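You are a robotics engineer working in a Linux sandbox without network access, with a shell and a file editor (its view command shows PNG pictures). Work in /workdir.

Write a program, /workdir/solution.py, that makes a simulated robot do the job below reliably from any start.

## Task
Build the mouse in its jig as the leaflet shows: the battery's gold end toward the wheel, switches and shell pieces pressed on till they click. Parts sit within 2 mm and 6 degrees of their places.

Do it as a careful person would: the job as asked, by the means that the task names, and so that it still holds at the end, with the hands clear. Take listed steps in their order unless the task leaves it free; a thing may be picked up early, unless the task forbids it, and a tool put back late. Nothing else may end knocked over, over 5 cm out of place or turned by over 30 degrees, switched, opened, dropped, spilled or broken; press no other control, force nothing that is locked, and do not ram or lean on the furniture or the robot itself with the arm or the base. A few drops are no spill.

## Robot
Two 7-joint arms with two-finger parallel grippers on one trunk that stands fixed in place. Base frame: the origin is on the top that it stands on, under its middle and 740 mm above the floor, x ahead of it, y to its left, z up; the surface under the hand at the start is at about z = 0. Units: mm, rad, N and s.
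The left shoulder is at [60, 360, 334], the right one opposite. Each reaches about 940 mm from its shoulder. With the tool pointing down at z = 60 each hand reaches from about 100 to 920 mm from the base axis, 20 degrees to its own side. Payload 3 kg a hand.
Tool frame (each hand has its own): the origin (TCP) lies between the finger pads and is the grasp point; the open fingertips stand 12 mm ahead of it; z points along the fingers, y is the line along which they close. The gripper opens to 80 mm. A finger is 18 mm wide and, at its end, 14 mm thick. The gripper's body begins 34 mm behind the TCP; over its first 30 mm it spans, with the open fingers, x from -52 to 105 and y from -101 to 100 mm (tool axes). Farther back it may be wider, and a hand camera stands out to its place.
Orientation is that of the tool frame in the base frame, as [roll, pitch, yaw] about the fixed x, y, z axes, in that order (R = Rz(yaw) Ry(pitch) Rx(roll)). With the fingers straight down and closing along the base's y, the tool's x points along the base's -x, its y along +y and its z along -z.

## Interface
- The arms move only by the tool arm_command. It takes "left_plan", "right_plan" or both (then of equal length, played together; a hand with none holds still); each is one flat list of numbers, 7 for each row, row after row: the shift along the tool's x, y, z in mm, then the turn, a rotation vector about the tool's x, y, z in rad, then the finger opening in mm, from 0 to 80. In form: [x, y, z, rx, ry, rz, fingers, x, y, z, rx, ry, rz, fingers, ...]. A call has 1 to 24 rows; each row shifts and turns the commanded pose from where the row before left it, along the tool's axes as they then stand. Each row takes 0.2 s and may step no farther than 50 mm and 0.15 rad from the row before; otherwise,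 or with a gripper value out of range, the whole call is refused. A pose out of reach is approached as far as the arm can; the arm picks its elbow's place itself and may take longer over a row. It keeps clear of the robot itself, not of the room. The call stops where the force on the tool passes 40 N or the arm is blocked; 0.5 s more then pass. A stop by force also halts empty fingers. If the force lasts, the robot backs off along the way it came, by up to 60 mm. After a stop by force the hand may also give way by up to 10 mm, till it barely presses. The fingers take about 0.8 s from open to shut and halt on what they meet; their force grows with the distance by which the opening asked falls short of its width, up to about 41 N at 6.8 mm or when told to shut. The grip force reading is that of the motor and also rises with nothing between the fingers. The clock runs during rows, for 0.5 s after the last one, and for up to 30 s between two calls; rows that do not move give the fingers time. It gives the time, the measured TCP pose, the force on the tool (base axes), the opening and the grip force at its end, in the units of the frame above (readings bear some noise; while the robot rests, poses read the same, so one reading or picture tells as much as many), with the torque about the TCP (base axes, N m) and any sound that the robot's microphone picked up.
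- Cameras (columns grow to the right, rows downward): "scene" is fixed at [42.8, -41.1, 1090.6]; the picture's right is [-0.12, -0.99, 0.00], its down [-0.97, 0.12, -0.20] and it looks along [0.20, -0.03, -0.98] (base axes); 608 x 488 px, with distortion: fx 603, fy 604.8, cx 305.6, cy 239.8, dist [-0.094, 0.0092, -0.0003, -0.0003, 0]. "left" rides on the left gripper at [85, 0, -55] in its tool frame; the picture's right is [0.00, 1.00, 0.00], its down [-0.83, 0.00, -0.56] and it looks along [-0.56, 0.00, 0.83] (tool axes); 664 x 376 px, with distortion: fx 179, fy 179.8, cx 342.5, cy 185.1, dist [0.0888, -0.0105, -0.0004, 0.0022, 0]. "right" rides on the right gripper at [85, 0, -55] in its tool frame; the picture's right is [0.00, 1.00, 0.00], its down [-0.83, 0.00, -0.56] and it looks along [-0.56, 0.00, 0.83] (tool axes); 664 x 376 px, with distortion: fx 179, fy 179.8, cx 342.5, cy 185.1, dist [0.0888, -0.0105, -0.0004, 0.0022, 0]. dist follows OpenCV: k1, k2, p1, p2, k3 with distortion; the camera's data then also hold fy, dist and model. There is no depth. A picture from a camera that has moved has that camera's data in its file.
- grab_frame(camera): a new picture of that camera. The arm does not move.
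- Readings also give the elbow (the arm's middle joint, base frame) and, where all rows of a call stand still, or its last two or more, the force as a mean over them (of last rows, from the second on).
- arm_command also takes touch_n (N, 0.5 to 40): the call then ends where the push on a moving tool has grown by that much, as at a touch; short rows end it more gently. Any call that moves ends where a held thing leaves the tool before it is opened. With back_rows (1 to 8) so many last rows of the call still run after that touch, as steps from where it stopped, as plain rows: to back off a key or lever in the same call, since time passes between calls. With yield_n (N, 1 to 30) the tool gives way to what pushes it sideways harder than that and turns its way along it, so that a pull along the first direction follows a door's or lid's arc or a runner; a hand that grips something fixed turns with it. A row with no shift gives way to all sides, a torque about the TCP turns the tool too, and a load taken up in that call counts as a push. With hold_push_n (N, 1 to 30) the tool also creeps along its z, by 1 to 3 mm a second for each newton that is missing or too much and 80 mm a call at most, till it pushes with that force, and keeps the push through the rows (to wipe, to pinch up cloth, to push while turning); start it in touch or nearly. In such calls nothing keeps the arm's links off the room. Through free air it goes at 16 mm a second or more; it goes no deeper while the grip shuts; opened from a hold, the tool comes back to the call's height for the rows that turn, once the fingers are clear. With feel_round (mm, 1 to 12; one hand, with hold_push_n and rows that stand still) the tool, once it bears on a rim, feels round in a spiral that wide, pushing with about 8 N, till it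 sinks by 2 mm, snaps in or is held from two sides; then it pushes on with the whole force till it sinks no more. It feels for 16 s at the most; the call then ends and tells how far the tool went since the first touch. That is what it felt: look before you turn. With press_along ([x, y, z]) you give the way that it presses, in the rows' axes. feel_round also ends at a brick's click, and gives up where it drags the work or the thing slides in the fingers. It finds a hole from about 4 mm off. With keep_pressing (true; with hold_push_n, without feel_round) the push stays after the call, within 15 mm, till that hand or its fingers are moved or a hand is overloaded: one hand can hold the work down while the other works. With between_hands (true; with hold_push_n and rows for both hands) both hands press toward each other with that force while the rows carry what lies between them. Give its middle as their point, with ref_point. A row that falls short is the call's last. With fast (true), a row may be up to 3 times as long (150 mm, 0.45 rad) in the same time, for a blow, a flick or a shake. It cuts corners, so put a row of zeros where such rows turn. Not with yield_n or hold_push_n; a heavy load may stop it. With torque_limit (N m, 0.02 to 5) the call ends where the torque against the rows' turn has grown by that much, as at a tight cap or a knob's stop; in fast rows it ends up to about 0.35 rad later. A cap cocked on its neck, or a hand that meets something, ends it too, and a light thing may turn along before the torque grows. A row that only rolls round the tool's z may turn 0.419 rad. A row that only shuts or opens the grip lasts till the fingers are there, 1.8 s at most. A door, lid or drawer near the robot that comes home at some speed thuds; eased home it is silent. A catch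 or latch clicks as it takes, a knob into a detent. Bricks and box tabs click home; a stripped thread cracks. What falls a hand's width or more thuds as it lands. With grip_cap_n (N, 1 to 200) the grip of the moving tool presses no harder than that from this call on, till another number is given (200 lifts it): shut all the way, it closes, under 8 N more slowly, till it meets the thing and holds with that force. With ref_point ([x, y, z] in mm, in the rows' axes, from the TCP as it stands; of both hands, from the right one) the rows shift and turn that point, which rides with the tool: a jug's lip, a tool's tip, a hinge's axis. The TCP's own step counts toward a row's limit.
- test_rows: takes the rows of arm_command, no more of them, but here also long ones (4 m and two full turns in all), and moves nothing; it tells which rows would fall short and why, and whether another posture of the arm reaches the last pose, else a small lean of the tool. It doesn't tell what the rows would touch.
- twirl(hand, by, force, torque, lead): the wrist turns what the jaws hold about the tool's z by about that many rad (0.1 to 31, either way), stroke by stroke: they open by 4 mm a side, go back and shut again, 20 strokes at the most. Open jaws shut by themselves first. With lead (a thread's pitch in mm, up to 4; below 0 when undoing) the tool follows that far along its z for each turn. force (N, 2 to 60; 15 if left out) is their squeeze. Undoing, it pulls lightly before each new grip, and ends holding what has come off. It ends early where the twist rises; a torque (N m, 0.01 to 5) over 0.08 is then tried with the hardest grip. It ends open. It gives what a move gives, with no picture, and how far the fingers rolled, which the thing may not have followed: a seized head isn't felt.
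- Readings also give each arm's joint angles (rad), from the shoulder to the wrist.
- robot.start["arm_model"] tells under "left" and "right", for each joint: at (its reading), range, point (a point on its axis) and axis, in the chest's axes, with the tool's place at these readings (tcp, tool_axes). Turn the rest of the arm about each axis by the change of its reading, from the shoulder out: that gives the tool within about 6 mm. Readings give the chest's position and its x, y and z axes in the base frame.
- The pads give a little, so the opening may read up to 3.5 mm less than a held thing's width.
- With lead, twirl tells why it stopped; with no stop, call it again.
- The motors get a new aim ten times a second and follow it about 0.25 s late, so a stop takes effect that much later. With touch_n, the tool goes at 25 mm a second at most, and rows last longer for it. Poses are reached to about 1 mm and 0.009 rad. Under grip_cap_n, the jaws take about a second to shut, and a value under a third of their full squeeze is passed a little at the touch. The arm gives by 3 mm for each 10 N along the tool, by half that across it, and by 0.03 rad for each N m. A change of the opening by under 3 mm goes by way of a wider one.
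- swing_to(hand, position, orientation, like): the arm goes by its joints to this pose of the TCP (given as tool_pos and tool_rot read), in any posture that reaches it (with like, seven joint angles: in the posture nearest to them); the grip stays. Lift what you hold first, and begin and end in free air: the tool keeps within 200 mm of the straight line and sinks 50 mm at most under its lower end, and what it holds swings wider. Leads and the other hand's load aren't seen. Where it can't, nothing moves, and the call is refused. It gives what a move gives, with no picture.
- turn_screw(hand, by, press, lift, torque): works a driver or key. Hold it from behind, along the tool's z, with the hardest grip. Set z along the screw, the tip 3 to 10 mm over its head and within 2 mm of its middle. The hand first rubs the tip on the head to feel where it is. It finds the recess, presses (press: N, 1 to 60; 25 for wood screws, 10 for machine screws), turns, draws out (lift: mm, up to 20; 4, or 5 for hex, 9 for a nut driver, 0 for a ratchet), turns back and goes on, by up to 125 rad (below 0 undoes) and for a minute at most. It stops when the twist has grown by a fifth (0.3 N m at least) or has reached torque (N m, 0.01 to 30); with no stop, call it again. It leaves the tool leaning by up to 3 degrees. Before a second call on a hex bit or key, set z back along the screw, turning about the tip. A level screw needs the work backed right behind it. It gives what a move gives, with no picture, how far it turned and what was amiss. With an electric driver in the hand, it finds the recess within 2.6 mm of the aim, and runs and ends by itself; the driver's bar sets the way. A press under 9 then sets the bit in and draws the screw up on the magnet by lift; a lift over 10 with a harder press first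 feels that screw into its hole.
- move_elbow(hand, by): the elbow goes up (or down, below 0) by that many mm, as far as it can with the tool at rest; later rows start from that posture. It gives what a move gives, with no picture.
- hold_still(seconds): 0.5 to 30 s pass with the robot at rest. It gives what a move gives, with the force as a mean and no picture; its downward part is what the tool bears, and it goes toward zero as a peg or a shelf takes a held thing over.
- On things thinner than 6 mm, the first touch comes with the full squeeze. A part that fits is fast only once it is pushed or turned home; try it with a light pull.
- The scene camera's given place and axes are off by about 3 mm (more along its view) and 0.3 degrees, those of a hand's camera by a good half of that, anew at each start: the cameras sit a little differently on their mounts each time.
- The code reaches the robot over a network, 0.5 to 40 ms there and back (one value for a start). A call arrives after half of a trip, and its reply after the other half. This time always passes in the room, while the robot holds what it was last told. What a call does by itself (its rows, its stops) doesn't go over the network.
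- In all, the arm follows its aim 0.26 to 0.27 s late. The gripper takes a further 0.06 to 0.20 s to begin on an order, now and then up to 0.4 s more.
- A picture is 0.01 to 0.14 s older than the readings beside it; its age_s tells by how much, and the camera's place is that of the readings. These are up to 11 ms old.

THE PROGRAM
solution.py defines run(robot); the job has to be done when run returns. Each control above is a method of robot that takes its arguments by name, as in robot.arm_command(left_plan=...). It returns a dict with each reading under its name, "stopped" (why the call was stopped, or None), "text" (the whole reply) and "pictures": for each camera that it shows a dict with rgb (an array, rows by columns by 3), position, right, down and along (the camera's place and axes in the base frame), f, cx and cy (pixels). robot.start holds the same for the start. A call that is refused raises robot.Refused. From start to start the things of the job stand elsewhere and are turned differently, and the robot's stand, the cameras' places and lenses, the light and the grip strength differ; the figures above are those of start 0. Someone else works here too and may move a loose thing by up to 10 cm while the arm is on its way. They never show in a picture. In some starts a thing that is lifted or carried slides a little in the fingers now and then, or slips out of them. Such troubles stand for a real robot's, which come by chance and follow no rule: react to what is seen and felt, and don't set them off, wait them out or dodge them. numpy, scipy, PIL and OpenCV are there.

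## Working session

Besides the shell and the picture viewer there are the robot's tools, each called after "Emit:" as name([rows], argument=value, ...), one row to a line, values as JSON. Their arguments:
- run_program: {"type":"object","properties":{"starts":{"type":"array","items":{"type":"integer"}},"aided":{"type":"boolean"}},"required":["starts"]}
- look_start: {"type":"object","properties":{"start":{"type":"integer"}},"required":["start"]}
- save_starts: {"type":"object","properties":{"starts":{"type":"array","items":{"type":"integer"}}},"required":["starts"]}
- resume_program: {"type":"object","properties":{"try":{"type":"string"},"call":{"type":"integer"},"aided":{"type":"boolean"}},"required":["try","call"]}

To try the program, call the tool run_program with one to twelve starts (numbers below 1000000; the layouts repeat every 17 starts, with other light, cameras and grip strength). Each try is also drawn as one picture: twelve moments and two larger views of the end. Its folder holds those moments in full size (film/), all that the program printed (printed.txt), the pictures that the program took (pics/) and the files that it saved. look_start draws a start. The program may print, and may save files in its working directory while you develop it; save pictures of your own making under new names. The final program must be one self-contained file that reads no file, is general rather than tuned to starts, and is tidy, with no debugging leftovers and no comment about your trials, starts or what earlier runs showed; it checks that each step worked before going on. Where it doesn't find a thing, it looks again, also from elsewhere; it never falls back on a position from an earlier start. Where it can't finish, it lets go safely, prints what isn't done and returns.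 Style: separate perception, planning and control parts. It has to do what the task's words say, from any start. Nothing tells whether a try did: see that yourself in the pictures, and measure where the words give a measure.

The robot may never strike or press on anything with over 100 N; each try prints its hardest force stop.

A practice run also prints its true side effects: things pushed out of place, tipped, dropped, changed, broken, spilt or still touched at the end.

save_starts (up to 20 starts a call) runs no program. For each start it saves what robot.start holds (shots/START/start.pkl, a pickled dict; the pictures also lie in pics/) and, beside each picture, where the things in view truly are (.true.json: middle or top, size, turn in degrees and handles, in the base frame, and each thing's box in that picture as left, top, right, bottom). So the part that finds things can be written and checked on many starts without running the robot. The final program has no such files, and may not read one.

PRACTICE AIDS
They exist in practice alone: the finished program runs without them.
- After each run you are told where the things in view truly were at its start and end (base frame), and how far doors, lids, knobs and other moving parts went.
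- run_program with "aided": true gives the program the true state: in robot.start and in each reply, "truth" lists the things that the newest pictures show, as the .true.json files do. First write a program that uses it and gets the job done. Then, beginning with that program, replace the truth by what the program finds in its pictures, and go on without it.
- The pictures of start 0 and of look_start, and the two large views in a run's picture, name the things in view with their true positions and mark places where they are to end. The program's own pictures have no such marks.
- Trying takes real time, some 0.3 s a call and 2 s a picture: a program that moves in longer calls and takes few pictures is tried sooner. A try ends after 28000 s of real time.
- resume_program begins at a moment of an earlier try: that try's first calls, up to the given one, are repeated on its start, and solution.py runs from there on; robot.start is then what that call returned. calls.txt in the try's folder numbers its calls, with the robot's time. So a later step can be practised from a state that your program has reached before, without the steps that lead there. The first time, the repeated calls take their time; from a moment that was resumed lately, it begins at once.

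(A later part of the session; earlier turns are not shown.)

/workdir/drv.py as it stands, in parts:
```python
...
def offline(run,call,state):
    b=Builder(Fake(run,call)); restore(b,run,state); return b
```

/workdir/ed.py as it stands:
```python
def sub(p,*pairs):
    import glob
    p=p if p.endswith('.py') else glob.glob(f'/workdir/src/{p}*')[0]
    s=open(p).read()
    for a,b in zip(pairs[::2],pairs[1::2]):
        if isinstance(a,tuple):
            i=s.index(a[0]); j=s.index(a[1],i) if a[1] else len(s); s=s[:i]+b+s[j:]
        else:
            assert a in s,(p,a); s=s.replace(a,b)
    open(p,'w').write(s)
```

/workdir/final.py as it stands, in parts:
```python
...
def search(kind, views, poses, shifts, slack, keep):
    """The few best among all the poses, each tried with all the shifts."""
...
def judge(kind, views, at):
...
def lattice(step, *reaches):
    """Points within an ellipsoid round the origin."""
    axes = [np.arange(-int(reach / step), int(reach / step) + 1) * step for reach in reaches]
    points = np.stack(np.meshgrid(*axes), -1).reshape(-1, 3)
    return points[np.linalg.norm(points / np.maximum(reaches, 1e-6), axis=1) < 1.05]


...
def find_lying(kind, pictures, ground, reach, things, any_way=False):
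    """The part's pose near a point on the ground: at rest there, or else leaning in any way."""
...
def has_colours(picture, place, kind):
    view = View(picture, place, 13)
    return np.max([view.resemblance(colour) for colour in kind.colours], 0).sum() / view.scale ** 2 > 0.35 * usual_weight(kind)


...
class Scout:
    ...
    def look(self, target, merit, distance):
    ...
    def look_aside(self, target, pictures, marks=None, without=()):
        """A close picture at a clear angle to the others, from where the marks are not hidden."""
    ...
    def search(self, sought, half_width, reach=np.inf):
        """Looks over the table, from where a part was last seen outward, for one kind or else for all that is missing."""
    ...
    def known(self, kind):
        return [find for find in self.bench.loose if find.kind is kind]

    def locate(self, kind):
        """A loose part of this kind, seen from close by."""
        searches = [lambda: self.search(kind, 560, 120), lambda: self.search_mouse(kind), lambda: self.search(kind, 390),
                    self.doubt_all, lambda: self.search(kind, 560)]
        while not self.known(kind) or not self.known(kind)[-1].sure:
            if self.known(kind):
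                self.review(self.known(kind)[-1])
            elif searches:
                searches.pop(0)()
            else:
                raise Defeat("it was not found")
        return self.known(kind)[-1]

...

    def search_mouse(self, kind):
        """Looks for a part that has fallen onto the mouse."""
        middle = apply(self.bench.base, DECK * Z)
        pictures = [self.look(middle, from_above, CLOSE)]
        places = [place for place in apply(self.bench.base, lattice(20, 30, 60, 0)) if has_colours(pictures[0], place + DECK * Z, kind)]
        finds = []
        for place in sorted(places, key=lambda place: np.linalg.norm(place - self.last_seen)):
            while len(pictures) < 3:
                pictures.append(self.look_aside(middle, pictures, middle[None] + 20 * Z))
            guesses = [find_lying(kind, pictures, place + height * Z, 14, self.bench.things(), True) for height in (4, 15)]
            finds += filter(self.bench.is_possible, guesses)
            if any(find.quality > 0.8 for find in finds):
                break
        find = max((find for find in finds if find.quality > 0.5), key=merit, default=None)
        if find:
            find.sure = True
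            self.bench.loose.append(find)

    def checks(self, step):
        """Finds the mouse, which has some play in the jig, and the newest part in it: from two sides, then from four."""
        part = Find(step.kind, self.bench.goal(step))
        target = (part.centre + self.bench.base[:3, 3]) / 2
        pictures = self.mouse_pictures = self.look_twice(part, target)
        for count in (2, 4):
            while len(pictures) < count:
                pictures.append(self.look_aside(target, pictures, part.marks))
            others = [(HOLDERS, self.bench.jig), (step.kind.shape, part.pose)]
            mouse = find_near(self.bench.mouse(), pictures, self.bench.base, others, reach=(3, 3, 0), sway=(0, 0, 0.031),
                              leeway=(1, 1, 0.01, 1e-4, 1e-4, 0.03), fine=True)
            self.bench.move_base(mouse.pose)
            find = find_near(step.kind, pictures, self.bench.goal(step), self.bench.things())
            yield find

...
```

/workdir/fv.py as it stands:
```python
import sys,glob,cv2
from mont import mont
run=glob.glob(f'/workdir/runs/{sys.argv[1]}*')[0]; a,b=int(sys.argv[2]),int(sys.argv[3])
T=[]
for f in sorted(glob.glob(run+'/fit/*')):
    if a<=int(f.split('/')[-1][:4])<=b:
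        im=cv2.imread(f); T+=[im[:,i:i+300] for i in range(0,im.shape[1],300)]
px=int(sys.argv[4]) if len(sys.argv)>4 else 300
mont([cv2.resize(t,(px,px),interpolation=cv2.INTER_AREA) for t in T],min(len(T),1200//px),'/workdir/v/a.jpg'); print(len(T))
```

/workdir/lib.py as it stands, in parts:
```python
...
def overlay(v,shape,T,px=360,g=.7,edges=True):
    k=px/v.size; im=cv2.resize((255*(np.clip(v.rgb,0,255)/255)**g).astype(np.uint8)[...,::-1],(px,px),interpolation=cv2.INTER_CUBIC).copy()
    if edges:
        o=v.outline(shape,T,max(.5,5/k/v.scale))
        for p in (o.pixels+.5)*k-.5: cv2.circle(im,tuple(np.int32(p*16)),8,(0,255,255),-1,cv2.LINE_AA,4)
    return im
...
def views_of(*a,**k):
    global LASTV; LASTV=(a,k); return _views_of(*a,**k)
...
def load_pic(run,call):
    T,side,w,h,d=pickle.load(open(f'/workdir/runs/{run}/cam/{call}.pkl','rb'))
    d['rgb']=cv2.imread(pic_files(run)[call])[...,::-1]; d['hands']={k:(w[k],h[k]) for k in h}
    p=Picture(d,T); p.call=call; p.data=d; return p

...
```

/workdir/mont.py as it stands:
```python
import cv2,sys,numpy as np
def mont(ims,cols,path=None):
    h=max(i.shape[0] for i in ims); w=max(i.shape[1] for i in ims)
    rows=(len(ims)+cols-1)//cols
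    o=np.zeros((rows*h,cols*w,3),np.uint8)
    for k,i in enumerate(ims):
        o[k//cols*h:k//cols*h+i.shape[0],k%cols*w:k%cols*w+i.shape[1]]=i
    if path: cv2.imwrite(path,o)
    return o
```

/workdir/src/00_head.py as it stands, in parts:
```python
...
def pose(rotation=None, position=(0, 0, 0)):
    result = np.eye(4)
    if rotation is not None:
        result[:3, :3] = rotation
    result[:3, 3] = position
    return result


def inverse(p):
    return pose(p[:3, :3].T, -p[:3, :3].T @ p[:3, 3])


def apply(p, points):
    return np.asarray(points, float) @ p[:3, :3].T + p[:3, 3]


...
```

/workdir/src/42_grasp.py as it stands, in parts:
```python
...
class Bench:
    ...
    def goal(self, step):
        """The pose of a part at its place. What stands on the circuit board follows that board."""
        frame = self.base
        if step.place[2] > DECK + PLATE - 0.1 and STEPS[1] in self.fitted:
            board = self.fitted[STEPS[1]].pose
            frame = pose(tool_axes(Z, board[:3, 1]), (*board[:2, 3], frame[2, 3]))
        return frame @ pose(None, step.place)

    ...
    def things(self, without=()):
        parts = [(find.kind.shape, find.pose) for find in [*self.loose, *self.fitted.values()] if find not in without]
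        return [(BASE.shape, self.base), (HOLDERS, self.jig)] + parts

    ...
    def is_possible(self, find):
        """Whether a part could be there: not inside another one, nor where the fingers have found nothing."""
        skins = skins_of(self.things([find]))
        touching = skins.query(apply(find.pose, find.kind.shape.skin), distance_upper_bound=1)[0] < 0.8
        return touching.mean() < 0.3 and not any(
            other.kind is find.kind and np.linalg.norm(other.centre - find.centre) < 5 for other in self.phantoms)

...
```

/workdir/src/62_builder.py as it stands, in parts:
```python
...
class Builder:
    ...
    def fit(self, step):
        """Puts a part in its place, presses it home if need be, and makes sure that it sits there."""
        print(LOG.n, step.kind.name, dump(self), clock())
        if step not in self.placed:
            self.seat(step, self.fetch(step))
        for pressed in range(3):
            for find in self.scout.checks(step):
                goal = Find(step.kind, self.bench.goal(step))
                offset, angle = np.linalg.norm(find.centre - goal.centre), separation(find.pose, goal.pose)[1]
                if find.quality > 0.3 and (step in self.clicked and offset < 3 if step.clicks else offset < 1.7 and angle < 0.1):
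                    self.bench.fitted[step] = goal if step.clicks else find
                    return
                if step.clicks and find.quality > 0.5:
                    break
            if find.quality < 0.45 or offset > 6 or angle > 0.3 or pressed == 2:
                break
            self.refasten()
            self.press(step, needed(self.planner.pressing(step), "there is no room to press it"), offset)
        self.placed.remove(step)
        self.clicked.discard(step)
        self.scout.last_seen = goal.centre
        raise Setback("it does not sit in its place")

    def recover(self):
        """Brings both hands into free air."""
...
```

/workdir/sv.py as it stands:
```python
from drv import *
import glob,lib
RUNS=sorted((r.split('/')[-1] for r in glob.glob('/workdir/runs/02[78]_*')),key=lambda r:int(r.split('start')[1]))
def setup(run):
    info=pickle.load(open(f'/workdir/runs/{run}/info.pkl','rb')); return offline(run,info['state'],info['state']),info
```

```bash
cd /workdir && grep -l "in mouse" runs/03*/out.txt runs/029*/out.txt | while read f; do echo == $f; grep -E "in mouse|^!!|^[0-9]+ [a-z]|grasp " $f | grep -B2 -A2 "in mouse" | sed 's/array//g; s/  */ /g; s/\.,/,/g' | cut -c1-100 | awk '/in mouse/{n++; if(n>2) next} !/in mouse/{n=0} {print}' | head -12; done
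```

```text
== runs/030_start41/out.txt
!! 482 it does not sit in its place
483 speed key [772s cpu 104s]
 in mouse 491 [(([ 1, 16, 18.]), 1.03), (([ 1, 16, 18.]), 1.03)]
 grasp left [ 0.02 -0.26 -0.06] [ 0.1 -0.1 0.1] width 9.3 of 9.0 [-0.2 -0.4 -0.5]
528 nose strip [947s cpu 132s]
--
!! 609 it does not sit in its place
610 nose strip [1167s cpu 143s]
 in mouse 619 [(([12, 50, 10.]), 0.58), (([ 7, 48, 18.]), 0.43)]
 in mouse 619 [(([11, 48, 12.]), 0.56), (([13, 46, 17.]), 0.4)]
!! 624 it is no longer where it was seen
624 nose strip [1353s cpu 277s]
== runs/030_start43/out.txt
!! 306 it does not sit in its place
307 battery [541s cpu 100s]
 in mouse 316 [(([ -0, -24, 13.]), 0.93), (([ -1, -27, 18.]), 0.54)]
 grasp left [0.27 0.02 0.17] [ 0.1 -0.1 -0. ] width 17.5 of 14.0 [-0.3 -0.1 0.6]
!! 325 the fingers missed it
== runs/030_start44/out.txt
!! 518 it does not sit in its place
519 speed key [835s cpu 118s]
 in mouse 527 [(([ 1, 16, 19.]), 1.05), (([ 1, 16, 19.]), 1.06)]
 grasp left [-0.26 -0.23 -0.01] [-0.1 -0.1 0.2] width 9.0 of 9.0 [ 0.3 -0.4 -0.5]
 grasp right [-0.02 -0.19 0.2 ] [-0.1 -0.1 0.2] width 5.2 of 5.8 [ 0.2 -0.3 0.9]
--
!! 709 it does not sit in its place
710 nose strip [1290s cpu 166s]
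 in mouse 719 [(([ 5, 75, 13.]), 0.23), (([-5, 68, 22.]), 0.22)]
 in mouse 719 [(([-12, 48, 12.]), 0.62), (([-10, 34, 28.]), 0.3)]
 grasp left [-0.4 -0.13 0.26] [-0. -0.2 -0.2] width 0.2 of 5.8 [ 0.7 0.4 -0.4]
!! 729 the fingers missed it
== runs/030_start45/out.txt
!! 152 the fingers missed it
152 lens [311s cpu 51s]
 in mouse 311 [(([ 4, -47, 7.]), -0.28), (([ -4, -76, 25.]), 0.23)]
 in mouse 311 [(([ 15, -40, 7.]), -0.14), (([ 9, -43, 25.]), -0.29)]
== runs/030_start46/out.txt
!! 381 it does not sit in its place
382 speed key [646s cpu 92s]
 in mouse 391 [(([ 0, 16, 18.]), 1.03), (([ 0, 16, 18.]), 1.03)]
 grasp left [ 0.12 -0.29 0.11] [-0. -0.1 -0. ] width 9.0 of 9.0 [-0.2 -0.3 0.9]
!! 434 it does not sit in its place
435 speed key [780s cpu 124s]
 in mouse 443 [(([ 1, 17, 15.]), 0.93), (([ 1, 17, 15.]), 0.92)]
 grasp left [ 0.08 -0.03 -0.03] [-0.1 0.2 0. ] width 8.7 of 9.0 [0. 0.3 1.4]
!! 488 it does not sit in its place
489 speed key [937s cpu 155s]
 in mouse 497 [(([ 1, 18, 16.]), 0.91), (([ 0, 18, 16.]), 0.9)]
 grasp left [ 0.09 -0.19 0.06] [-0.1 0.1 -0. ] width 8.7 of 9.0 [-0.4 0.5 0.6]
== runs/030_start47/out.txt
!! 517 it does not sit in its place
518 speed key [976s cpu 159s]
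 in mouse 527 [(([-0, 16, 18.]), 0.97), (([-0, 17, 18.]), 0.98)]
 grasp left [-0.09 -0.3 -0.04] [-0. -0. 0.] width 9.2 of 9.0 [-0.5 1. 0.2]
!! 567 the left arm stopped in a swing: stopped (left hand): the force on the tool passed its limit 
--
!! 639 it does not sit in its place
640 speed key [1288s cpu 199s]
 in mouse 648 [(([ 1, 15, 18.]), 1.04), (([ 0, 15, 18.]), 1.03)]
 grasp right [ 0.4 -0.24 0.14] [ 0.1 -0.3 -0. ] width 9.1 of 9.0 [ 0. -0.2 -0.3]
!! 702 it does not sit in its place
703 speed key [1424s cpu 232s]
== runs/031_start52/out.txt
902 lens [2157s cpu 352s]
 grasp left [-0.43 0.32 -0.02] [-0.1 -0.1 0.1] width 4.1 of 4.8 [-0.8 0. -0.2] 0
 in mouse 945 [(([-4, 63, 10.]), -0.3, True), (([ 0, 69, 29.]), -0.18, True)]
 in mouse 945 [(([19, 31, 11.]), -0.15, False), (([14, 26, 23.]), -0.22, True)]
 grasp left [-0.48 -0.34 -0.1 ] [-0.1 0.1 0.1] width 3.9 of 4.8 [-0.4 -0.5 0.2] 0
 grasp right [ 0.72 -0.53 0.26] [-0.1 0.2 -0.1] width 3.9 of 4.8 [ 0.1 -0.1 -0.4] 0
 in mouse 1139 [(([-1, 49, 7.]), -0.2, False), (([-5, 47, 20.]), -0.32, True)]
 in mouse 1139 [(([17, 30, 18.]), -0.05, True), (([12, 33, 24.]), -0.09, True)]
== runs/031_start55/out.txt
 grasp left [-0.26 -0.41 0.28] [-0.1 0. -0.3] width 4.5 of 4.8 [ 0. -0.1 -1.2] 0
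 grasp left [ 0.32 -0.36 -0.23] [ 0.1 -0.1 -0. ] width 4.3 of 4.8 [ 0.1 0.3 -0.6] 0
 in mouse 364 [(([ 8, 50, 6.]), -0.15, True), (([11, 41, 21.]), -0.35, True)]
 in mouse 364 [(([ 9, 48, 8.]), -0.22, True), (([23, 29, 22.]), -0.29, True)]
== runs/031_start56/out.txt
!! 947 it is no longer where it was seen
947 lens [2440s cpu 410s]
 in mouse 969 [(([-17, 29, 9.]), -0.18, True), (([-16, 28, 22.]), -0.22, True)]
 in mouse 969 [(([-2, 48, 8.]), -0.25, True), (([-5, 48, 22.]), -0.3, True)]
 grasp right [ 0.17 -0.21 -0.11] [0.1 0.2 0. ] width 4.3 of 4.8 [-0.4 0.4 0.3] 0
 grasp right [ 0.36 0.27 -0.15] [ 0.2 -0. 0.1] width 4.4 of 4.8 [-0.4 0. 0.8] 0
== runs/033_start66/out.txt
!! 620 the other hand missed it 
620 right button [1221s cpu 225s]
 in mouse 655 [(([ 9, -25, 8.]), -0.27, True), (([ 9, -26, 33.]), -0.33, True)]
 in mouse 655 [(([-10, 40, 23.]), 0.2, True), (([-8, 30, 27.]), 0.12, False)]
 grasp left [ 0.65 0.1 -0.14] [ 0.1 -0. 0.1] width 53.0 of 55.1 [ 0.6 0.7 -0.8] 0.3
772 palm cover [1525s cpu 338s]
== runs/033_start69/out.txt
!! 729 it slipped out of the fingers 
730 left button [1189s cpu 176s]
 in mouse 747 [(([-5, 40, 28.]), 0.35, True), (([-7, 37, 29.]), 0.13, True)]
 in mouse 747 [(([-3, 40, 28.]), 0.83, True), (([-3, 38, 30.]), 0.33, True)]
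 grasp left [-0.11 0.13 -0.18] [0.1 0. 0. ] width 54.0 of 56.0 [0.3 0.7 0.2] 0
792 right button [1311s cpu 207s]
== runs/033_start70/out.txt
!! 333 it does not sit in its place 
334 wheel [984s cpu 253s]
 in mouse 375 [(([10, 39, 13.]), 0.68, True), (([-6, 29, 25.]), 0.53, True)]
 in mouse 375 [(([ 8, 14, 18.]), 0.57, True), (([-13, 15, 28.]), 0.57, True)]
 grasp right [0.02 0.02 0.04] [-0. 0. -0.1] width 0.1 of 7.2 [ 0.1 0.9 -0.7] 0
!! 386 the fingers missed it 
386 wheel [1219s cpu 368s]
 in mouse 420 [(([-11, -24, 10.]), 0.69, True), (([ -3, -17, 25.]), 0.7, True)]
 in mouse 420 [(([-6, -5, 19.]), 0.73, True), (([-3, -4, 24.]), 0.69, True)]
 grasp right [-0.66 0.07 0.14] [-0. -0. 0.2] width 0.0 of 16.6 [-0.6 -0.7 -0.3] 0
!! 429 the fingers missed it 
429 wheel [1432s cpu 476s]
== runs/033_start79/out.txt
 grasp right [0.04 0.13 0.07] [-0.1 0.1 -0. ] width 9.5 of 10.9 [ 0.2 -0.5 0. ] 0
371 weight [689s cpu 116s]
 in mouse 384 [(([-4, 50, 7.]), 0.66, False), (([ 5, 47, 24.]), 0.37, True)]
 in mouse 384 [(([-18, 29, 8.]), 0.55, False), (([-12, 36, 17.]), 0.65, True)]
 grasp left [-0.25 0.14 0.12] [-0. -0.1 -0.1] width 0.0 of 10.9 [-0.1 -0.9 0.4] 0
!! 394 the fingers missed it 
```

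```bash
cd /workdir && cat t9.py; cat lib.py; ls runs/033_start70 | head -40 | tr '\n' ' '
```

```text
from drv import *
import glob
run=sys.argv[1]; a,b=map(int,sys.argv[2:4])
C=sorted(int(f.split('/')[-1][:-4]) for f in glob.glob(f'runs/{run}/cam/*')); T=[]
for c in [c for c in C if a<=c<=b]:
    p=load_pic(run,c); im=np.uint8(p.rgb[:330,30:630,::-1]).copy(); cv2.putText(im,f"{c} {p.data['side']}",(3,15),0,.5,(0,0,255)); T.append(im)
mont(T[:6],2,'v/a.jpg')
"""dev: loads all src parts into one namespace"""
import os
for _v in('OMP_NUM_THREADS','OPENBLAS_NUM_THREADS'): os.environ[_v]='1'
import glob as _g, pickle, time, sys
for _f in sorted(_g.glob('/workdir/src/*.py')):
    exec(compile(open(_f).read(),_f,'exec'),globals())
np.set_printoptions(precision=2,suppress=True,linewidth=170)
from mont import mont
MR=turn(-Z*np.pi/2)
LOG=None
class Logged:
    """wraps the robot, logs all calls"""
    def __init__(s,robot):
        global LOG; LOG=s
        s._r=robot; s.start=robot.start; s.Refused=robot.Refused; s.n=0; s.truth={}; s.f=open('log.pkl','wb'); s.t0=time.time(); s.fits=0
        pickle.dump({k:v for k,v in s.start.items() if k!='pictures'},open('start.pkl','wb'))
    setbacks=0
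    def setback(s):
        s.setbacks+=1
        if s.setbacks>13: raise KeyError("dev setbacks")
        return ''
    def __getattr__(s,name):
        def f(**kw):
            t=time.time()
            if s.n>1400 or t-s.t0>7000: raise KeyError("dev limit")
            try: r=getattr(s._r,name)(**kw)
            except s.Refused as e:
                print('  REFUSED',s.n,name,*[np.array(kw[k]) for k in('hand','position') if k in kw]); raise
            s.n+=1
            pickle.dump((name,kw,{k:v for k,v in r.items() if k!='pictures'},time.time()-t),s.f); s.f.flush()
            s.last=r
            return r
        return f
def read_log(run):
    f=open(f'/workdir/runs/{run}/log.pkl','rb'); o=[]
    try:
        while 1: o.append(pickle.load(f))
    except EOFError: return o
def overlay(v,shape,T,px=360,g=.7,edges=True):
    k=px/v.size; im=cv2.resize((255*(np.clip(v.rgb,0,255)/255)**g).astype(np.uint8)[...,::-1],(px,px),interpolation=cv2.INTER_CUBIC).copy()
    if edges:
        o=v.outline(shape,T,max(.5,5/k/v.scale))
        for p in (o.pixels+.5)*k-.5: cv2.circle(im,tuple(np.int32(p*16)),8,(0,255,255),-1,cv2.LINE_AA,4)
    return im
def make_arms(robot):
    rd=dict(robot.start)
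    room=Room([np.array(rd['arm_model'][h]['point'][0])+rd['chest position'] for h in('left','right')])
    L,R=[Arm(robot,h,rd,room,Ear()) for h in('left','right')]; L.other=R; R.other=L
    return L,R,room
TRUE={'sensor lens':LENS,'mouse circuit board':CIRCUIT,'red microswitch':SWITCH,'scroll wheel':WHEEL,'mouse battery':BATTERY,'steel weight':WEIGHT,'orange speed key':KEY,'nose strip':NOSE,'left mouse button':LEFT_BUTTON,'right mouse button':RIGHT_BUTTON,'teal palm cover':COVER}
def pstr(T): return f'{T[:3,3].round(2)} {np.degrees(turn_vector(T[:3,:3])).round(1)}'
def dstr(a,b,p=np.zeros(3)): return f'{(apply(a,p)-apply(b,p)).round(2)} {np.degrees(difference(a,b)[1]).round(1)}'
def pack(p):
    q=Picture.__new__(Picture); q.__dict__.update(p.__dict__); q.rgb=cv2.imencode('.png',p.rgb.astype(np.uint8))[1]; q.open=None; return q
def unpack(q):
    q.rgb=cv2.imdecode(q.rgb,1).astype(np.float32); q.open=np.ones(q.rgb.shape[:2],np.float32); return q
_best_fit=best_fit; _views_of=views_of; LASTV=None; TAG=['']
def views_of(*a,**k):
    global LASTV; LASTV=(a,k); return _views_of(*a,**k)
def best_fit(kind,views,*a,**k):
    f=_best_fit(kind,views,*a,**k); f.views=None
    if kind is BASE: return f
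    global TILES
    TILES=[overlay(v,kind.shape,f.pose,300) for v in views]
    cv2.putText(TILES[0],f'{LOG.n if LOG else 0} {TAG[0]} {kind.name} e{f.evidence:.0f} q{f.quality:.2f}',(2,14),0,.45,(255,255,255))
    if LOG:
        LOG.fits+=1; os.makedirs('fit',exist_ok=True); mont(TILES,len(TILES),f'fit/{LOG.n:04d}_{LOG.fits:03d}.jpg')
    return f
_picture=HandCamera.picture
def _pic(self,data):
    p=_picture(self,data); p.call=data.get('call')
    if LOG and p.call:
        os.makedirs('cam',exist_ok=True); pickle.dump((p.pose,data['side'],data['widths'],{k:v[1] for k,v in data['hands'].items()},{k:v for k,v in data.items() if k not in('rgb','hands')}),open(f'cam/{p.call}.pkl','wb'))
    return p
HandCamera.picture=_pic
_shot=Arm.shot
def _sh(self):
    d=_shot(self); d.update(call=LOG.n,side=self.side,widths={a.side:a.width for a in(self,self.other)}); return d
Arm.shot=_sh
@functools.cache
def pic_files(run):
    calls=[int(l.split()[0]) for l in open(f'/workdir/runs/{run}/calls.txt') if 'grab_frame' in l]
    files=sorted((f for f in _g.glob(f'/workdir/runs/{run}/pics/*.png') if '/000_' not in f),key=lambda f:int(f.split('/')[-1].split('_')[0]))
    return dict(zip(calls[::-1],files[::-1]))
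def load_pic(run,call):
    T,side,w,h,d=pickle.load(open(f'/workdir/runs/{run}/cam/{call}.pkl','rb'))
    d['rgb']=cv2.imread(pic_files(run)[call])[...,::-1]; d['hands']={k:(w[k],h[k]) for k in h}
    p=Picture(d,T); p.call=call; p.data=d; return p

def dump(b):
    K=lambda f:f and (KINDS.index(f.kind),f.pose,f.evidence,f.quality,f.sure)
    pickle.dump(dict(jig=b.bench.jig,base=b.bench.base,loose=[K(f) for f in b.bench.loose],fitted={STEPS.index(s):K(f) for s,f in b.bench.fitted.items()},arms=[(a.camera.error,a.camera.bias,a.aim,a.opening,K(a.held)) for a in b.arms]),open(f'state_{LOG.n}.pkl','wb')); return ''
def clock(): return f'[{time.time()-LOG.t0:.0f}s cpu {time.process_time():.0f}s]'

def truly(f):
    T=[t for t in LOG.last.get('truth') or [] if TRUE.get(t['name']) is f.kind]
    if not T: return ''
    t=min(T,key=lambda t:np.linalg.norm(t['centre']-f.centre)); return f"true {(t['centre']-f.centre).round(1)} yaw {t['yaw']} tilt {t.get('tilt')}"
calls.txt cam film film.png fit log.pkl out.txt pics printed.txt solution.py start.pkl state_137.pkl state_160.pkl state_181.pkl state_202.pkl state_223.pkl state_259.pkl state_334.pkl state_386.pkl state_429.pkl state_465.pkl state_509.pkl state_593.pkl state_607.pkl state_615.pkl 
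```

```bash
cd /workdir && cat > t17.py <<'E'
from drv import *
import glob,re
from multiprocessing import Pool
C=[('033_start70',375,334,WHEEL),('033_start70',420,386,WHEEL),('033_start79',384,371,WEIGHT),('033_start69',747,730,LEFT_BUTTON)]
def job(c):
    run,n,st,kind=c; b=offline(run,st,st); mid=apply(b.bench.base,DECK*Z)
    A=sorted(int(f.split('/')[-1][:-4]) for f in glob.glob(f'runs/{run}/cam/*'))
    own=[a for a in A if a<=n][-3:]; P=[load_pic(run,a) for a in own]
    O=[load_pic(run,a) for a in A if st-14<a<n+50 and a not in own]; O=[p for p in O if np.linalg.norm(p.pose[:3,3]-mid)<150]
    O=[p for p in O if min(np.linalg.norm(p.pose[:3,3]-q.pose[:3,3]) for q in P)>40]
    o=f'{run} {n} {kind.name} {len(O)}\n'; F=[]
    for place in [p for p in apply(b.bench.base, lattice(20, 30, 60, 0)) if has_colours(P[0], p + DECK * Z, kind)]:
        F+=[find_lying(kind, P, place + h * Z, 14, b.bench.things(), True) for h in (4,15)]
    F=sorted(filter(b.bench.is_possible,F),key=lambda f:-f.quality)[:5]; T=[]
    for f in F:
        V=views_of(O,f.centre,kind.shape.radius*1.3,things=b.bench.things()); W=views_of(P,f.centre,kind.shape.radius*1.6,things=b.bench.things())
        o+=f"  {apply(inverse(b.bench.base),f.centre).round()} q {f.quality:.2f} e {f.evidence:.0f} own {[round(float(judge(kind,[v],f.pose).quality),2) for v in W]} other {judge(kind,V,f.pose).quality if V else 0:.2f}\n"
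        T+=[overlay(v,kind.shape,f.pose,200) for v in W]
    mont(T[:6],6,f'v/m{n}.jpg'); print(o,flush=True)
Pool(2).map(job,C,1)
cv2.imwrite('v/a.jpg',np.vstack([cv2.imread(f'v/m{c[1]}.jpg') for c in C]))
E
timeout 570 python t17.py
```

```text
033_start70 420 wheel 8
  [-14. -21.  14.] q 0.69 e 32 own [0.7, 0.51, 0.72] other 0.49
  [-8. 14. 23.] q 0.67 e 37 own [0.44, 0.84, 0.69] other 0.31
  [ 16. -24.  13.] q 0.66 e 35 own [0.69, 0.66, 0.57] other 0.43
  [ -6. -41.  10.] q 0.66 e 31 own [0.58, 0.73, 0.55] other 0.47
  [  8. -40.   9.] q 0.66 e 33 own [0.6, 0.75, 0.56] other 0.57

033_start70 375 wheel 16
  [ 15. -30.  10.] q 1.05 e 40 own [0.63, 0.98, 1.06] other 0.52
  [ 13. -26.  12.] q 0.99 e 39 own [0.42, 1.23, 0.86] other 0.55
  [  2. -11.  18.] q 0.86 e 46 own [0.66, 0.91, 0.94] other 0.50
  [  9. -29.  12.] q 0.80 e 31 own [0.14, 0.92, 0.87] other 0.41
  [-13.  -9.  17.] q 0.80 e 41 own [0.83, 0.51, 0.92] other 0.37

033_start79 384 weight 2
  [-18. -27.  15.] q 0.70 e 15 own [0.54, 0.65, 0.72] other 0.32
  [-13. -22.  14.] q 0.67 e 14 own [0.58, 0.8, 0.36] other 0.25
  [-19. -21.  21.] q 0.66 e 15 own [0.38, 0.79, 0.58] other 0.20
  [-12.  36.  17.] q 0.65 e 12 own [0.44, 0.49, 0.74] other 0.09
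  [-0.  9. 16.] q 0.64 e 16 own [0.57, 0.65, 0.52] other 0.37

033_start69 747 left button 3
  [-3. 40. 28.] q 0.83 e 89 own [0.74, 0.78, 0.96] other -0.27
  [-3. 45. 24.] q 0.40 e 44 own [0.59, 0.27, 0.31] other -0.35
  [-5. 40. 28.] q 0.35 e 42 own [0.34, 0.2, 0.71] other -0.24
  [-3. 38. 30.] q 0.33 e 33 own [0.55, 0.26, 0.01] other -0.24
  [ 2. 47. 28.] q 0.14 e 15 own [0.14, 0.27, 0.01] other -0.36
```

View /workdir/v/a.jpg

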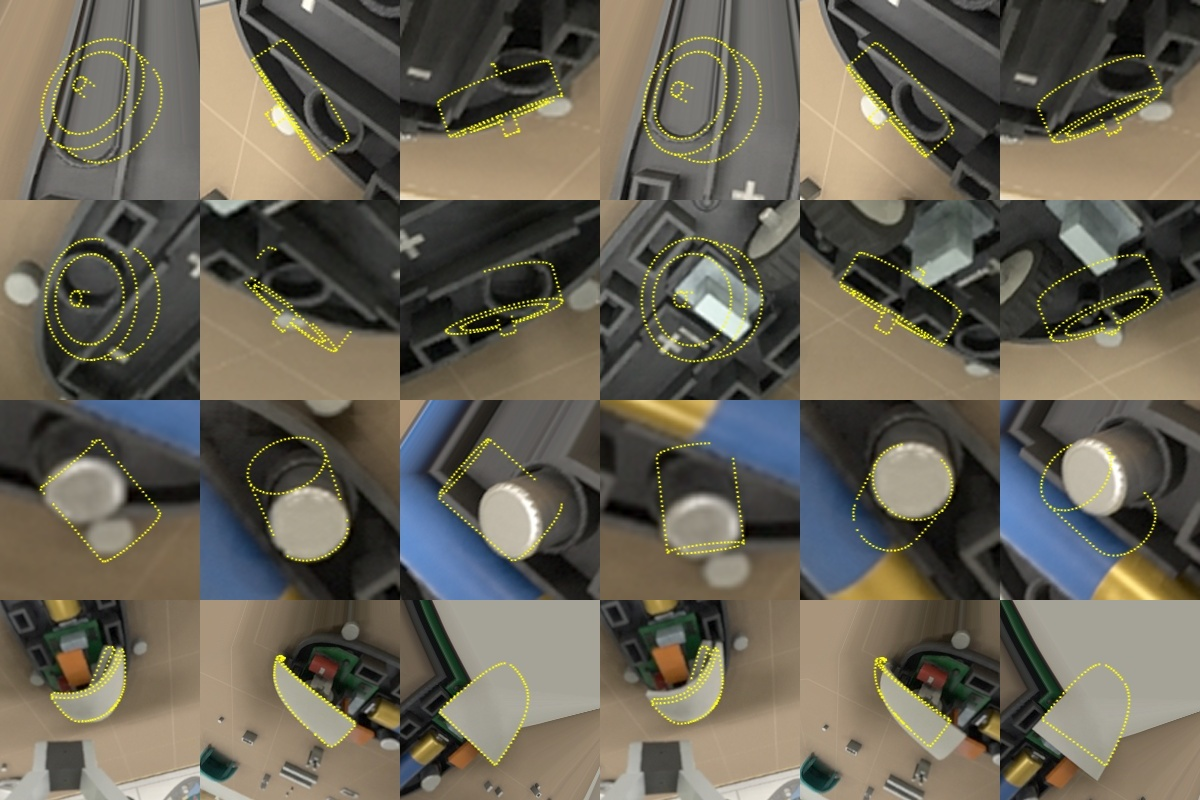

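```bash
cd /workdir && cat ot.sh; sed -n '/^259 wheel/,/^334 wheel/p' runs/033_start70/out.txt | sed 's/  */ /g' | cut -c1-170; grep -n "WHEEL" -A3 src/15_parts.py | head -30; python fv.py 033_start70 326 334
```

```text
#!/bin/bash
# ot.sh RUN from to : lines of out.txt between step headers with call numbers in [from,to)
awk -v a=$2 -v b=$3 '/^[0-9]+ /{n=$1} n>=a && n<b' runs/$1/out.txt | sed "/^Traceback/,\$d" | grep -v REFUSED | sed -E 's/\[[0-9]+s cpu [0-9]+s\]//; s/ +/ /g; s/\[ /[/g; s/ \]/]/g; s/array//g' | cut -c1-170
259 wheel [733s cpu 150s]
 examined 272 [ 379. -138. 17.] 8 2 False None
 !! the left arm stopped in a swing: stopped (left hand): the held thing left the tool; the commanded pose is now the measured one [[ 1.28 0.6 -0.02 1.94 0.14 0.6 -1.63]]
 examined 288 [ 237. -207. 23.] 796 3 True ('wheel', array([ 239.7, -201.3, 31.9]), 0.72)
 examined 288 [ 237. -207. 23.] 434 3 True None
 again 0.63 0.17 cost 1.8
 grasp left [ 0.45 -0.2 0.59] [-0.1 0.1 -0.1] width 5.8 of 7.2 [-0.8 -0.3 0.6] 0
 held 1 [ 0.02 -0.14 -0.03] [-0.5 0. 0.3] 14 0.59 5.8
 hover 300 left [ 0.07 -0.17 17.69] [126.8 126.8 -1.2]
 held 1 [-0.11 -0.12 -0.13] [-0.7 0. 0.4] 16 0.7 5.8
 poke [ 1.24 0.64 -1.42] False 5.8
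 base 311 [-0.52 -0.43 -0.12] [-0. -0. 0.] 1.34 placed [-0.81 -1.88 -3.15] [-0. 0.6 -0.7] 0.67 true [ 1.5 -0.1 -7.3] yaw -90.0 tilt 79
 base 317 [-0.66 -0.49 -0.12] [-0. -0. 0.] 1.32 placed [-0.52 1.2 -4.83] [-0. 6.9 -3.3] 0.78 true [-1.5 0. -5.7] yaw -90.0 tilt 79
 press [ 0.07 0.26 -4.99] [-0.1 -0.1 -0. ] False [ 0.08 33.79 48.2 ]
 base 327 [-0.77 -0.75 -0.12] [-0. -0. 0.1] 1.44 placed [-0.66 -0.55 -2.79] [ 0. -3.5 -1.4] 0.69 true [ 0.5 -0.2 -7.7] yaw -90.0 tilt 79
 base 333 [-0.66 -0.56 -0.11] [-0. -0. 0.] 1.34 placed [-1.01 -2.93 -1.65] [ 0. 5.2 11.3] 0.41 true [ 2.7 -0.4 -8.9] yaw -90.0 tilt 79
!! 333 it does not sit in its place 
334 wheel [984s cpu 253s]
156:WHEEL = Kind("wheel", 0.4, Shape([prism(circle(0, 0, 11.6, 28), -3.5, 3.5, DARK, 0), prism(circle(0, 0, 8.7), -3.6, 3.6, GREY, 0),
157-                             prism(circle(0, 0, 1.4, 12), -7, 7, GREY, 0)]),
158-             [Hold((0, 0, 7.5), 7 * X), Hold((0, 0, 0), 23 * Y, 0.5)], [a @ b for a in spins(X, 12) for b in spins(Z, 2)], X, 0.45)
159-BATTERY = Kind("battery", 0.62, Shape([prism(circle(0, 0, 7), -24.2, 9.7, BLUE, 1), prism(circle(0, 0, 7), 9.7, 24.3, GOLD, 1),
--
173:KINDS = LENS, CIRCUIT, SWITCH, WHEEL, BATTERY, WEIGHT, KEY, NOSE, LEFT_BUTTON, RIGHT_BUTTON, COVER
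174-
175-
176-@dataclass(eq=False)
--
200:         Step(WHEEL, (0, 34, DECK + 15.6), (0, 0, -6), 14, 8, doubt=(2.5, 0.5)),
201-         Step(BATTERY, (0, -25.1, FLOOR + 7), (0, 0, 0), 11, 7, 5.2, doubt=(0.3, 2)),
202-         Step(WEIGHT, (-17, -24, FLOOR + 6.6), (0, 0, -6.9), 4.8, 3.3, 2.6),
203-         Step(WEIGHT, (17, -24, FLOOR + 6.6), (0, 0, -6.9), 4.8, 3.3, 2.6),
--
215:WHEEL_STAND = pose(None, (-85, 5, 14.1))
216-HOLDERS = Shape([block(x, y, width, length, 0, height, GREY) for xs, ys, width, length, height in (
217-    ((-110, 110), (75,), 7, 13, 11.1), ((-117.2, 117.2), (80.3,), 4, 4, 5.4), ((-106.4, 106.4), (112.1,), 4, 4, 5.4),
218-    ((-244, -206), (40,), 7, 9, 11.1), ((-241.1, -208.9), (-1.9,), 4, 4, 5.4), ((-161, -139), (5,), 6, 44, 8.1),
12
```

```bash
cd /workdir && cat > e.py <<'E'
from ed import sub
sub('61',("        searches = [lambda","        while not self.known(kind) or"),'''        searches = [lambda: self.search(kind, 560, 120), lambda: self.search(kind, 390), lambda: self.search_mouse(kind),
                    self.doubt_all, lambda: self.search(kind, 560)]
''',("    def search_mouse(","    def checks("),'''    def search_mouse(self, kind):
        """Looks for a part that has fallen onto the mouse: three pictures suggest where, two others must bear it out."""
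        middle, things, finds = apply(self.bench.base, DECK * Z), self.bench.things(), []
        pictures = [self.look(middle, from_above, CLOSE)]
        places = [place for place in apply(self.bench.base, lattice(20, 30, 60, 0)) if has_colours(pictures[0], place + DECK * Z, kind)]
        for place, height in itertools.product(sorted(places, key=lambda place: np.linalg.norm(place - self.last_seen)), (4, 15)):
            while len(pictures) < 5:
                pictures.append(self.look_aside(middle, pictures, middle[None] + 20 * Z))
            guess = find_lying(kind, pictures[:3], place + height * Z, 14, things, True)
            find = judge(kind, views_of(pictures[3:], guess.centre, 1.3 * kind.shape.radius, things=things), guess.pose)
            print('  in mouse', LOG.n, apply(inverse(self.bench.base), find.centre).round(), round(float(guess.quality), 2), round(float(find.quality), 2))
            if min(guess.quality, find.quality) > 0.58 and self.bench.is_possible(find):
                finds.append(replace(find, sure=True))
                if find.quality > 0.75:
                    break
        self.bench.loose += sorted(finds, key=merit)[-1:]

''')
sub('62',"""        self.scout.last_seen = goal.centre
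        raise""","""        self.scout.last_seen = goal.centre
        if find.quality > 0.8:
            self.bench.loose.append(replace(find, sure=True))
        raise""")
E
python e.py; cat t2.py | head -30; timeout 570 python t2.py 2>&1 | tail -30
```

```text
from sv import *
from multiprocessing import Pool
D=pickle.load(open('v/poses.pkl','rb'))
def job(run):
    b,info=setup(run); b.bench.loose=[Find(KINDS[k],p) for k,p in D[run]]; o=f'L{int(run[-2:])%17}:'
    for s in STEPS:
        F=[f for f in b.bench.loose if f.kind is s.kind]
        if F:
            f=F[0]; t=time.time(); a=b.planner.pick(f,s); how=''
            if a:
                arm=a.arm; arm.held=Find(f.kind,inverse(a.path[-1])@f.pose); arm.readings[arm.side+'_grip_width']=a.width-1
                b.bench.loose.remove(f)
                how='' if b.planner.seating(arm,s) else 'P' if b.planner.meeting(arm,s) else '!LAY'
                arm.held=None
            else: a=b.planner.makeshift_pick(f); how=f'!M{time.time()-t:.0f}s'; b.bench.loose.remove(f)
            o+=f' {s.kind.name[:2]}'+(f'{a.cost:.0f}{how}' if a else '!NONE')+(str(f.centre[:2].round()) if not a or '!' in how else '')
        b.bench.fitted[s]=Find(s.kind,b.bench.goal(s))
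    print(o,flush=True)
Pool(2).map(job,RUNS,1)
L1: le3 ci2 sw3 sw3 wh1 ba2 we3 we3 sp4P no5P le4P ri4P pa1
L0: le4 ci1 sw3 sw4 wh2 ba2 we3 we3 sp4P no7P le4P ri3!M7s[ 119. -235.] pa3
L2: le2 ci1 sw3 sw3 wh2 ba3 we3 we3 sp4P no5P le4P ri4P pa2
L3: le2 ci1 sw4 sw3 wh2 ba2 we3 we3 sp5P no5P le7P ri2!M6s[ 149. -225.] pa2
L4: le3 ci3 sw3 sw4 wh2 ba2 we3 we3 sp8P no8P le4P ri5P pa1
L5: le2 ci1 sw3 sw4 wh1 ba2 we3 we3 sp3P no4P le3 ri4P pa2
L6: le5 ci1 sw3 sw4 wh1 ba3 we3 we5 sp3 no!NONE[ 182. -280.] le4P ri4P pa2
L7: le2 ci1 sw4 sw2!M3s[74. 53.] wh1 ba4 we3 we3 sp4P no16!LAY[ 388. -173.] le4P ri4P pa2
L8: le2 ci2 sw3 sw1!M5s[377.  88.] wh1 ba3 we3 we1!M9s[ 424. -217.] sp16!LAY[ 237. -310.] no5P le4P ri4P pa2!LAY[184. -10.]
L9: le2 ci1 sw3 sw3 wh1 ba2 we3 we3 sp5P no9!LAY[ 202. -202.] le4P ri4P pa1
L12: le2 ci1 sw3 sw3 wh2 ba2 we4 we3 sp5P no5P le4P ri4P pa2
L11: le1!M6s[122. -46.] ci1 sw15!LAY[239. 148.] sw4 wh2 ba6P we3 we2!M8s[101.  -2.] sp4P no5P le4P ri4P pa2
L13: le2 ci1!M6s[112.  16.] sw2!M4s[133. -56.] sw15!LAY[ 96. 182.] wh2 ba3 we3 we4 sp4P no5P le4P ri1!M8s[ 118. -130.] pa1
L14: le4 ci1 sw4 sw15!LAY[ 214. -277.] wh2 ba2 we3 we2!M9s[108. -13.] sp4P no6P le4P ri4P pa2!LAY[161.  90.]
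L16: le2 ci1 sw3 sw15!LAY[330. 248.] wh1 ba1!M7s[168. 221.] we4 we3 sp3P no5P le4P ri4P pa4P
L15: le2 ci1 sw3 sw!NONE[ 22. -81.] wh2 ba2 we3 we4P sp15!LAY[156. -29.] no5P le4P ri4P pa2
```

Emit:
run_program(starts=[91,96,100,75,76,77], aided=true)

```text
start 91: the program ran to its end; ended at 1756 s after 1000 calls; force stops 0; side effects: none; picture: runs/035_start91/film.png
truly, at the start (base frame, mm): sensor lens middle [180.0, -44.0, 8.0], turned 83.0 degrees; mouse circuit board middle [193.0, -96.0, 21.0], turned -60.0 degrees; steel weight middle [463.0, -159.0, 19.0], turned -78.0 degrees; scroll wheel middle [305.0, 50.0, 26.0], turned -90.0 degrees; mouse battery middle [462.0, -205.0, 19.0], turned -7.0 degrees; nose strip middle [182.0, -279.0, 4.0], turned 176.0 degrees; orange speed key middle [146.0, -169.0, 2.0], turned -163.0 degrees; left mouse button middle [380.0, -184.0, 20.0], turned 93.0 degrees; right mouse button middle [209.0, -258.0, 20.0], turned 77.0 degrees; teal palm cover middle [233.0, 259.0, 28.0], turned -162.0 degrees; mouse leaflet middle [625.0, -35.0, 133.0], turned -90.0 degrees
truly, at the end (base frame, mm): steel weight middle [277.0, -19.0, 22.0], turned -170.0 degrees; scroll wheel middle [334.0, -33.0, 37.0], turned -88.0 degrees; mouse battery middle [277.0, -35.0, 22.0], turned -88.0 degrees; nose strip middle [352.0, -33.0, 27.0], turned -87.0 degrees; orange speed key middle [314.0, -34.0, 37.0], turned -88.0 degrees; left mouse button middle [331.0, -17.0, 33.0], turned -88.0 degrees; right mouse button middle [332.0, -51.0, 33.0], turned -89.0 degrees; teal palm cover middle [275.0, -36.0, 33.0], turned -88.0 degrees
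!! 709 no grasp was found with which it can be seated
The mouse is built.
990 [1374s cpu 204s]

start 96: the program ran to its end; ended at 1177 s after 718 calls; force stops 0; side effects: none; picture: runs/035_start96/film.png
truly, at the start (base frame, mm): sensor lens middle [122.0, -46.0, 8.0], turned -137.0 degrees; mouse circuit board middle [242.0, 272.0, 21.0], turned -165.0 degrees; steel weight middle [416.0, 18.0, 19.0], turned 75.0 degrees; mouse battery middle [162.0, 192.0, 19.0], turned -59.0 degrees; nose strip middle [366.0, 21.0, 16.0], turned 171.0 degrees; orange speed key middle [406.0, -91.0, 16.0], turned -145.0 degrees; left mouse button middle [346.0, -201.0, 20.0], turned -49.0 degrees; right mouse button middle [335.0, -87.0, 20.0], turned -76.0 degrees; teal palm cover middle [333.0, 235.0, 28.0], turned -136.0 degrees; mouse leaflet middle [578.0, -57.0, 133.0], turned -90.0 degrees; brown work board middle [300.0, -35.0, 15.0], turned -90.0 degrees
truly, at the end (base frame, mm): mouse circuit board middle [276.0, -35.0, 30.0], turned -90.0 degrees; steel weight middle [226.0, -53.0, 22.0], turned 129.0 degrees; steel weight middle [226.0, -19.0, 22.0], turned -60.0 degrees; scroll wheel middle [284.0, -35.0, 37.0], turned -90.0 degrees; mouse battery middle [226.0, -36.0, 22.0], turned 90.0 degrees; nose strip middle [302.0, -36.0, 27.0], turned -89.0 degrees; orange speed key middle [263.0, -35.0, 37.0], turned -91.0 degrees; left mouse button middle [281.0, -19.0, 33.0], turned -90.0 degrees; right mouse button middle [281.0, -52.0, 33.0], turned -90.0 degrees; teal palm cover middle [224.0, -35.0, 33.0], turned -90.0 degrees
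!! 120 it is no longer where it was seen
The mouse is built.
713 [985s cpu 149s]

start 100: the program ran to its end; ended at 1200 s after 705 calls; force stops 0; side effects: none; picture: runs/035_start100/film.png
truly, at the start (base frame, mm): sensor lens middle [394.0, -76.0, 20.0], turned -156.0 degrees; mouse circuit board middle [408.0, -145.0, 21.0], turned -93.0 degrees; steel weight middle [340.0, -233.0, 19.0], turned 135.0 degrees; steel weight middle [141.0, 27.0, 19.0], turned -178.0 degrees; scroll wheel middle [255.0, 50.0, 26.0], turned -90.0 degrees; mouse battery middle [423.0, 12.0, 19.0], turned 80.0 degrees; red microswitch middle [409.0, 47.0, 17.0], turned -156.0 degrees; red microswitch middle [22.0, -81.0, 5.0], turned 61.0 degrees; nose strip middle [371.0, 37.0, 16.0], turned -29.0 degrees; orange speed key middle [156.0, -28.0, 16.0], turned -23.0 degrees; left mouse button middle [89.0, -94.0, 8.0], turned 100.0 degrees; right mouse button middle [265.0, -98.0, 20.0], turned -5.0 degrees; teal palm cover middle [361.0, 167.0, 28.0], turned 41.0 degrees; mouse leaflet middle [575.0, -35.0, 133.0], turned -90.0 degrees; brown work board middle [300.0, -35.0, 15.0], turned -90.0 degrees
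truly, at the end (base frame, mm): steel weight middle [227.0, -17.0, 22.0], turned 93.0 degrees; scroll wheel middle [285.0, -35.0, 37.0], turned -90.0 degrees; mouse battery middle [226.0, -35.0, 22.0], turned -90.0 degrees; nose strip middle [302.0, -34.0, 27.0], turned -91.0 degrees; orange speed key middle [264.0, -34.0, 37.0], turned -90.0 degrees; left mouse button middle [281.0, -17.0, 33.0], turned -89.0 degrees; right mouse button middle [281.0, -51.0, 33.0], turned -90.0 degrees; teal palm cover middle [225.0, -34.0, 33.0], turned -89.0 degrees
!! 409 it is no longer where it was seen
The mouse is built.
699 [998s cpu 160s]

start 75: the program ran to its end; ended at 1274 s after 772 calls; force stops 0; side effects: none; picture: runs/035_start75/film.png
truly, at the start (base frame, mm): sensor lens middle [399.0, -112.0, 20.0], turned 22.0 degrees; mouse circuit board middle [147.0, 111.0, 9.0], turned 57.0 degrees; steel weight middle [404.0, -276.0, 19.0], turned -179.0 degrees; steel weight middle [438.0, -191.0, 19.0], turned -94.0 degrees; scroll wheel middle [305.0, 50.0, 26.0], turned -90.0 degrees; mouse battery middle [145.0, -188.0, 7.0], turned 170.0 degrees; nose strip middle [388.0, -172.0, 16.0], turned -63.0 degrees; orange speed key middle [224.0, -195.0, 16.0], turned 105.0 degrees; left mouse button middle [464.0, 53.0, 20.0], turned -59.0 degrees; right mouse button middle [431.0, -73.0, 20.0], turned 3.0 degrees; teal palm cover middle [229.0, 163.0, 29.0], turned 10.0 degrees; mouse leaflet middle [625.0, -35.0, 133.0], turned -90.0 degrees; brown work board middle [350.0, -35.0, 15.0], turned -90.0 degrees; grey mouse base middle [300.0, -35.0, 19.0], turned -90.0 degrees
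truly, at the end (base frame, mm): steel weight middle [275.0, -52.0, 22.0], turned -114.0 degrees; scroll wheel middle [333.0, -35.0, 37.0], turned -90.0 degrees; mouse battery middle [274.0, -35.0, 22.0], turned -90.0 degrees; orange speed key middle [312.0, -35.0, 37.0], turned -89.0 degrees; left mouse button middle [330.0, -18.0, 33.0], turned -89.0 degrees; right mouse button middle [330.0, -51.0, 33.0], turned -90.0 degrees; teal palm cover middle [274.0, -35.0, 33.0], turned -90.0 degrees
The mouse is built.
764 [1084s cpu 211s]

start 76: the program ran to its end; ended at 1228 s after 736 calls; force stops 0; side effects: none; picture: runs/035_start76/film.png
truly, at the start (base frame, mm): sensor lens middle [408.0, -113.0, 20.0], turned -175.0 degrees; mouse circuit board middle [477.0, 111.0, 21.0], turned -28.0 degrees; steel weight middle [424.0, -217.0, 19.0], turned -85.0 degrees; steel weight middle [245.0, -168.0, 19.0], turned 66.0 degrees; scroll wheel middle [305.0, 50.0, 26.0], turned -90.0 degrees; mouse battery middle [161.0, -170.0, 7.0], turned -33.0 degrees; red microswitch middle [377.0, 88.0, 17.0], turned 124.0 degrees; red microswitch middle [426.0, 196.0, 17.0], turned -150.0 degrees; nose strip middle [377.0, -299.0, 16.0], turned -132.0 degrees; orange speed key middle [237.0, -310.0, 16.0], turned -8.0 degrees; left mouse button middle [420.0, -237.0, 21.0], turned 36.0 degrees; right mouse button middle [326.0, -108.0, 20.0], turned -142.0 degrees; teal palm cover middle [184.0, -10.0, 22.0], turned -153.0 degrees; mouse leaflet middle [635.0, -31.0, 133.0], turned -90.0 degrees; brown work board middle [350.0, -35.0, 15.0], turned -90.0 degrees; grey mouse base middle [300.0, -35.0, 19.0], turned -90.0 degrees
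truly, at the end (base frame, mm): scroll wheel middle [334.0, -33.0, 37.0], turned -89.0 degrees; orange speed key middle [314.0, -34.0, 37.0], turned -89.0 degrees; left mouse button middle [331.0, -18.0, 33.0], turned -89.0 degrees; right mouse button middle [331.0, -51.0, 33.0], turned -90.0 degrees; teal palm cover middle [275.0, -35.0, 33.0], turned -89.0 degrees
The mouse is built.
730 [1095s cpu 216s]

start 77: the program ran to its end; ended at 1177 s after 700 calls; force stops 0; side effects: none; picture: runs/035_start77/film.png
truly, at the start (base frame, mm): sensor lens middle [389.0, 213.0, 20.0], turned -22.0 degrees; mouse circuit board middle [442.0, 124.0, 21.0], turned 168.0 degrees; steel weight middle [221.0, -147.0, 19.0], turned 47.0 degrees; steel weight middle [421.0, -81.0, 19.0], turned -22.0 degrees; scroll wheel middle [305.0, 50.0, 26.0], turned -90.0 degrees; mouse battery middle [200.0, -94.0, 19.0], turned 119.0 degrees; nose strip middle [202.0, -202.0, 16.0], turned -115.0 degrees; orange speed key middle [154.0, -186.0, 2.0], turned -7.0 degrees; left mouse button middle [359.0, -188.0, 20.0], turned 130.0 degrees; right mouse button middle [204.0, -271.0, 20.0], turned -7.0 degrees; teal palm cover middle [258.0, 129.0, 29.0], turned -119.0 degrees; mouse leaflet middle [629.0, -59.0, 133.0], turned -90.0 degrees
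truly, at the end (base frame, mm): scroll wheel middle [334.0, -36.0, 37.0], turned -90.0 degrees; orange speed key middle [314.0, -36.0, 37.0], turned -90.0 degrees; left mouse button middle [331.0, -19.0, 33.0], turned -90.0 degrees; right mouse button middle [331.0, -52.0, 33.0], turned -90.0 degrees; teal palm cover middle [275.0, -36.0, 33.0], turned -90.0 degrees
The mouse is built.
697 [977s cpu 149s]
```

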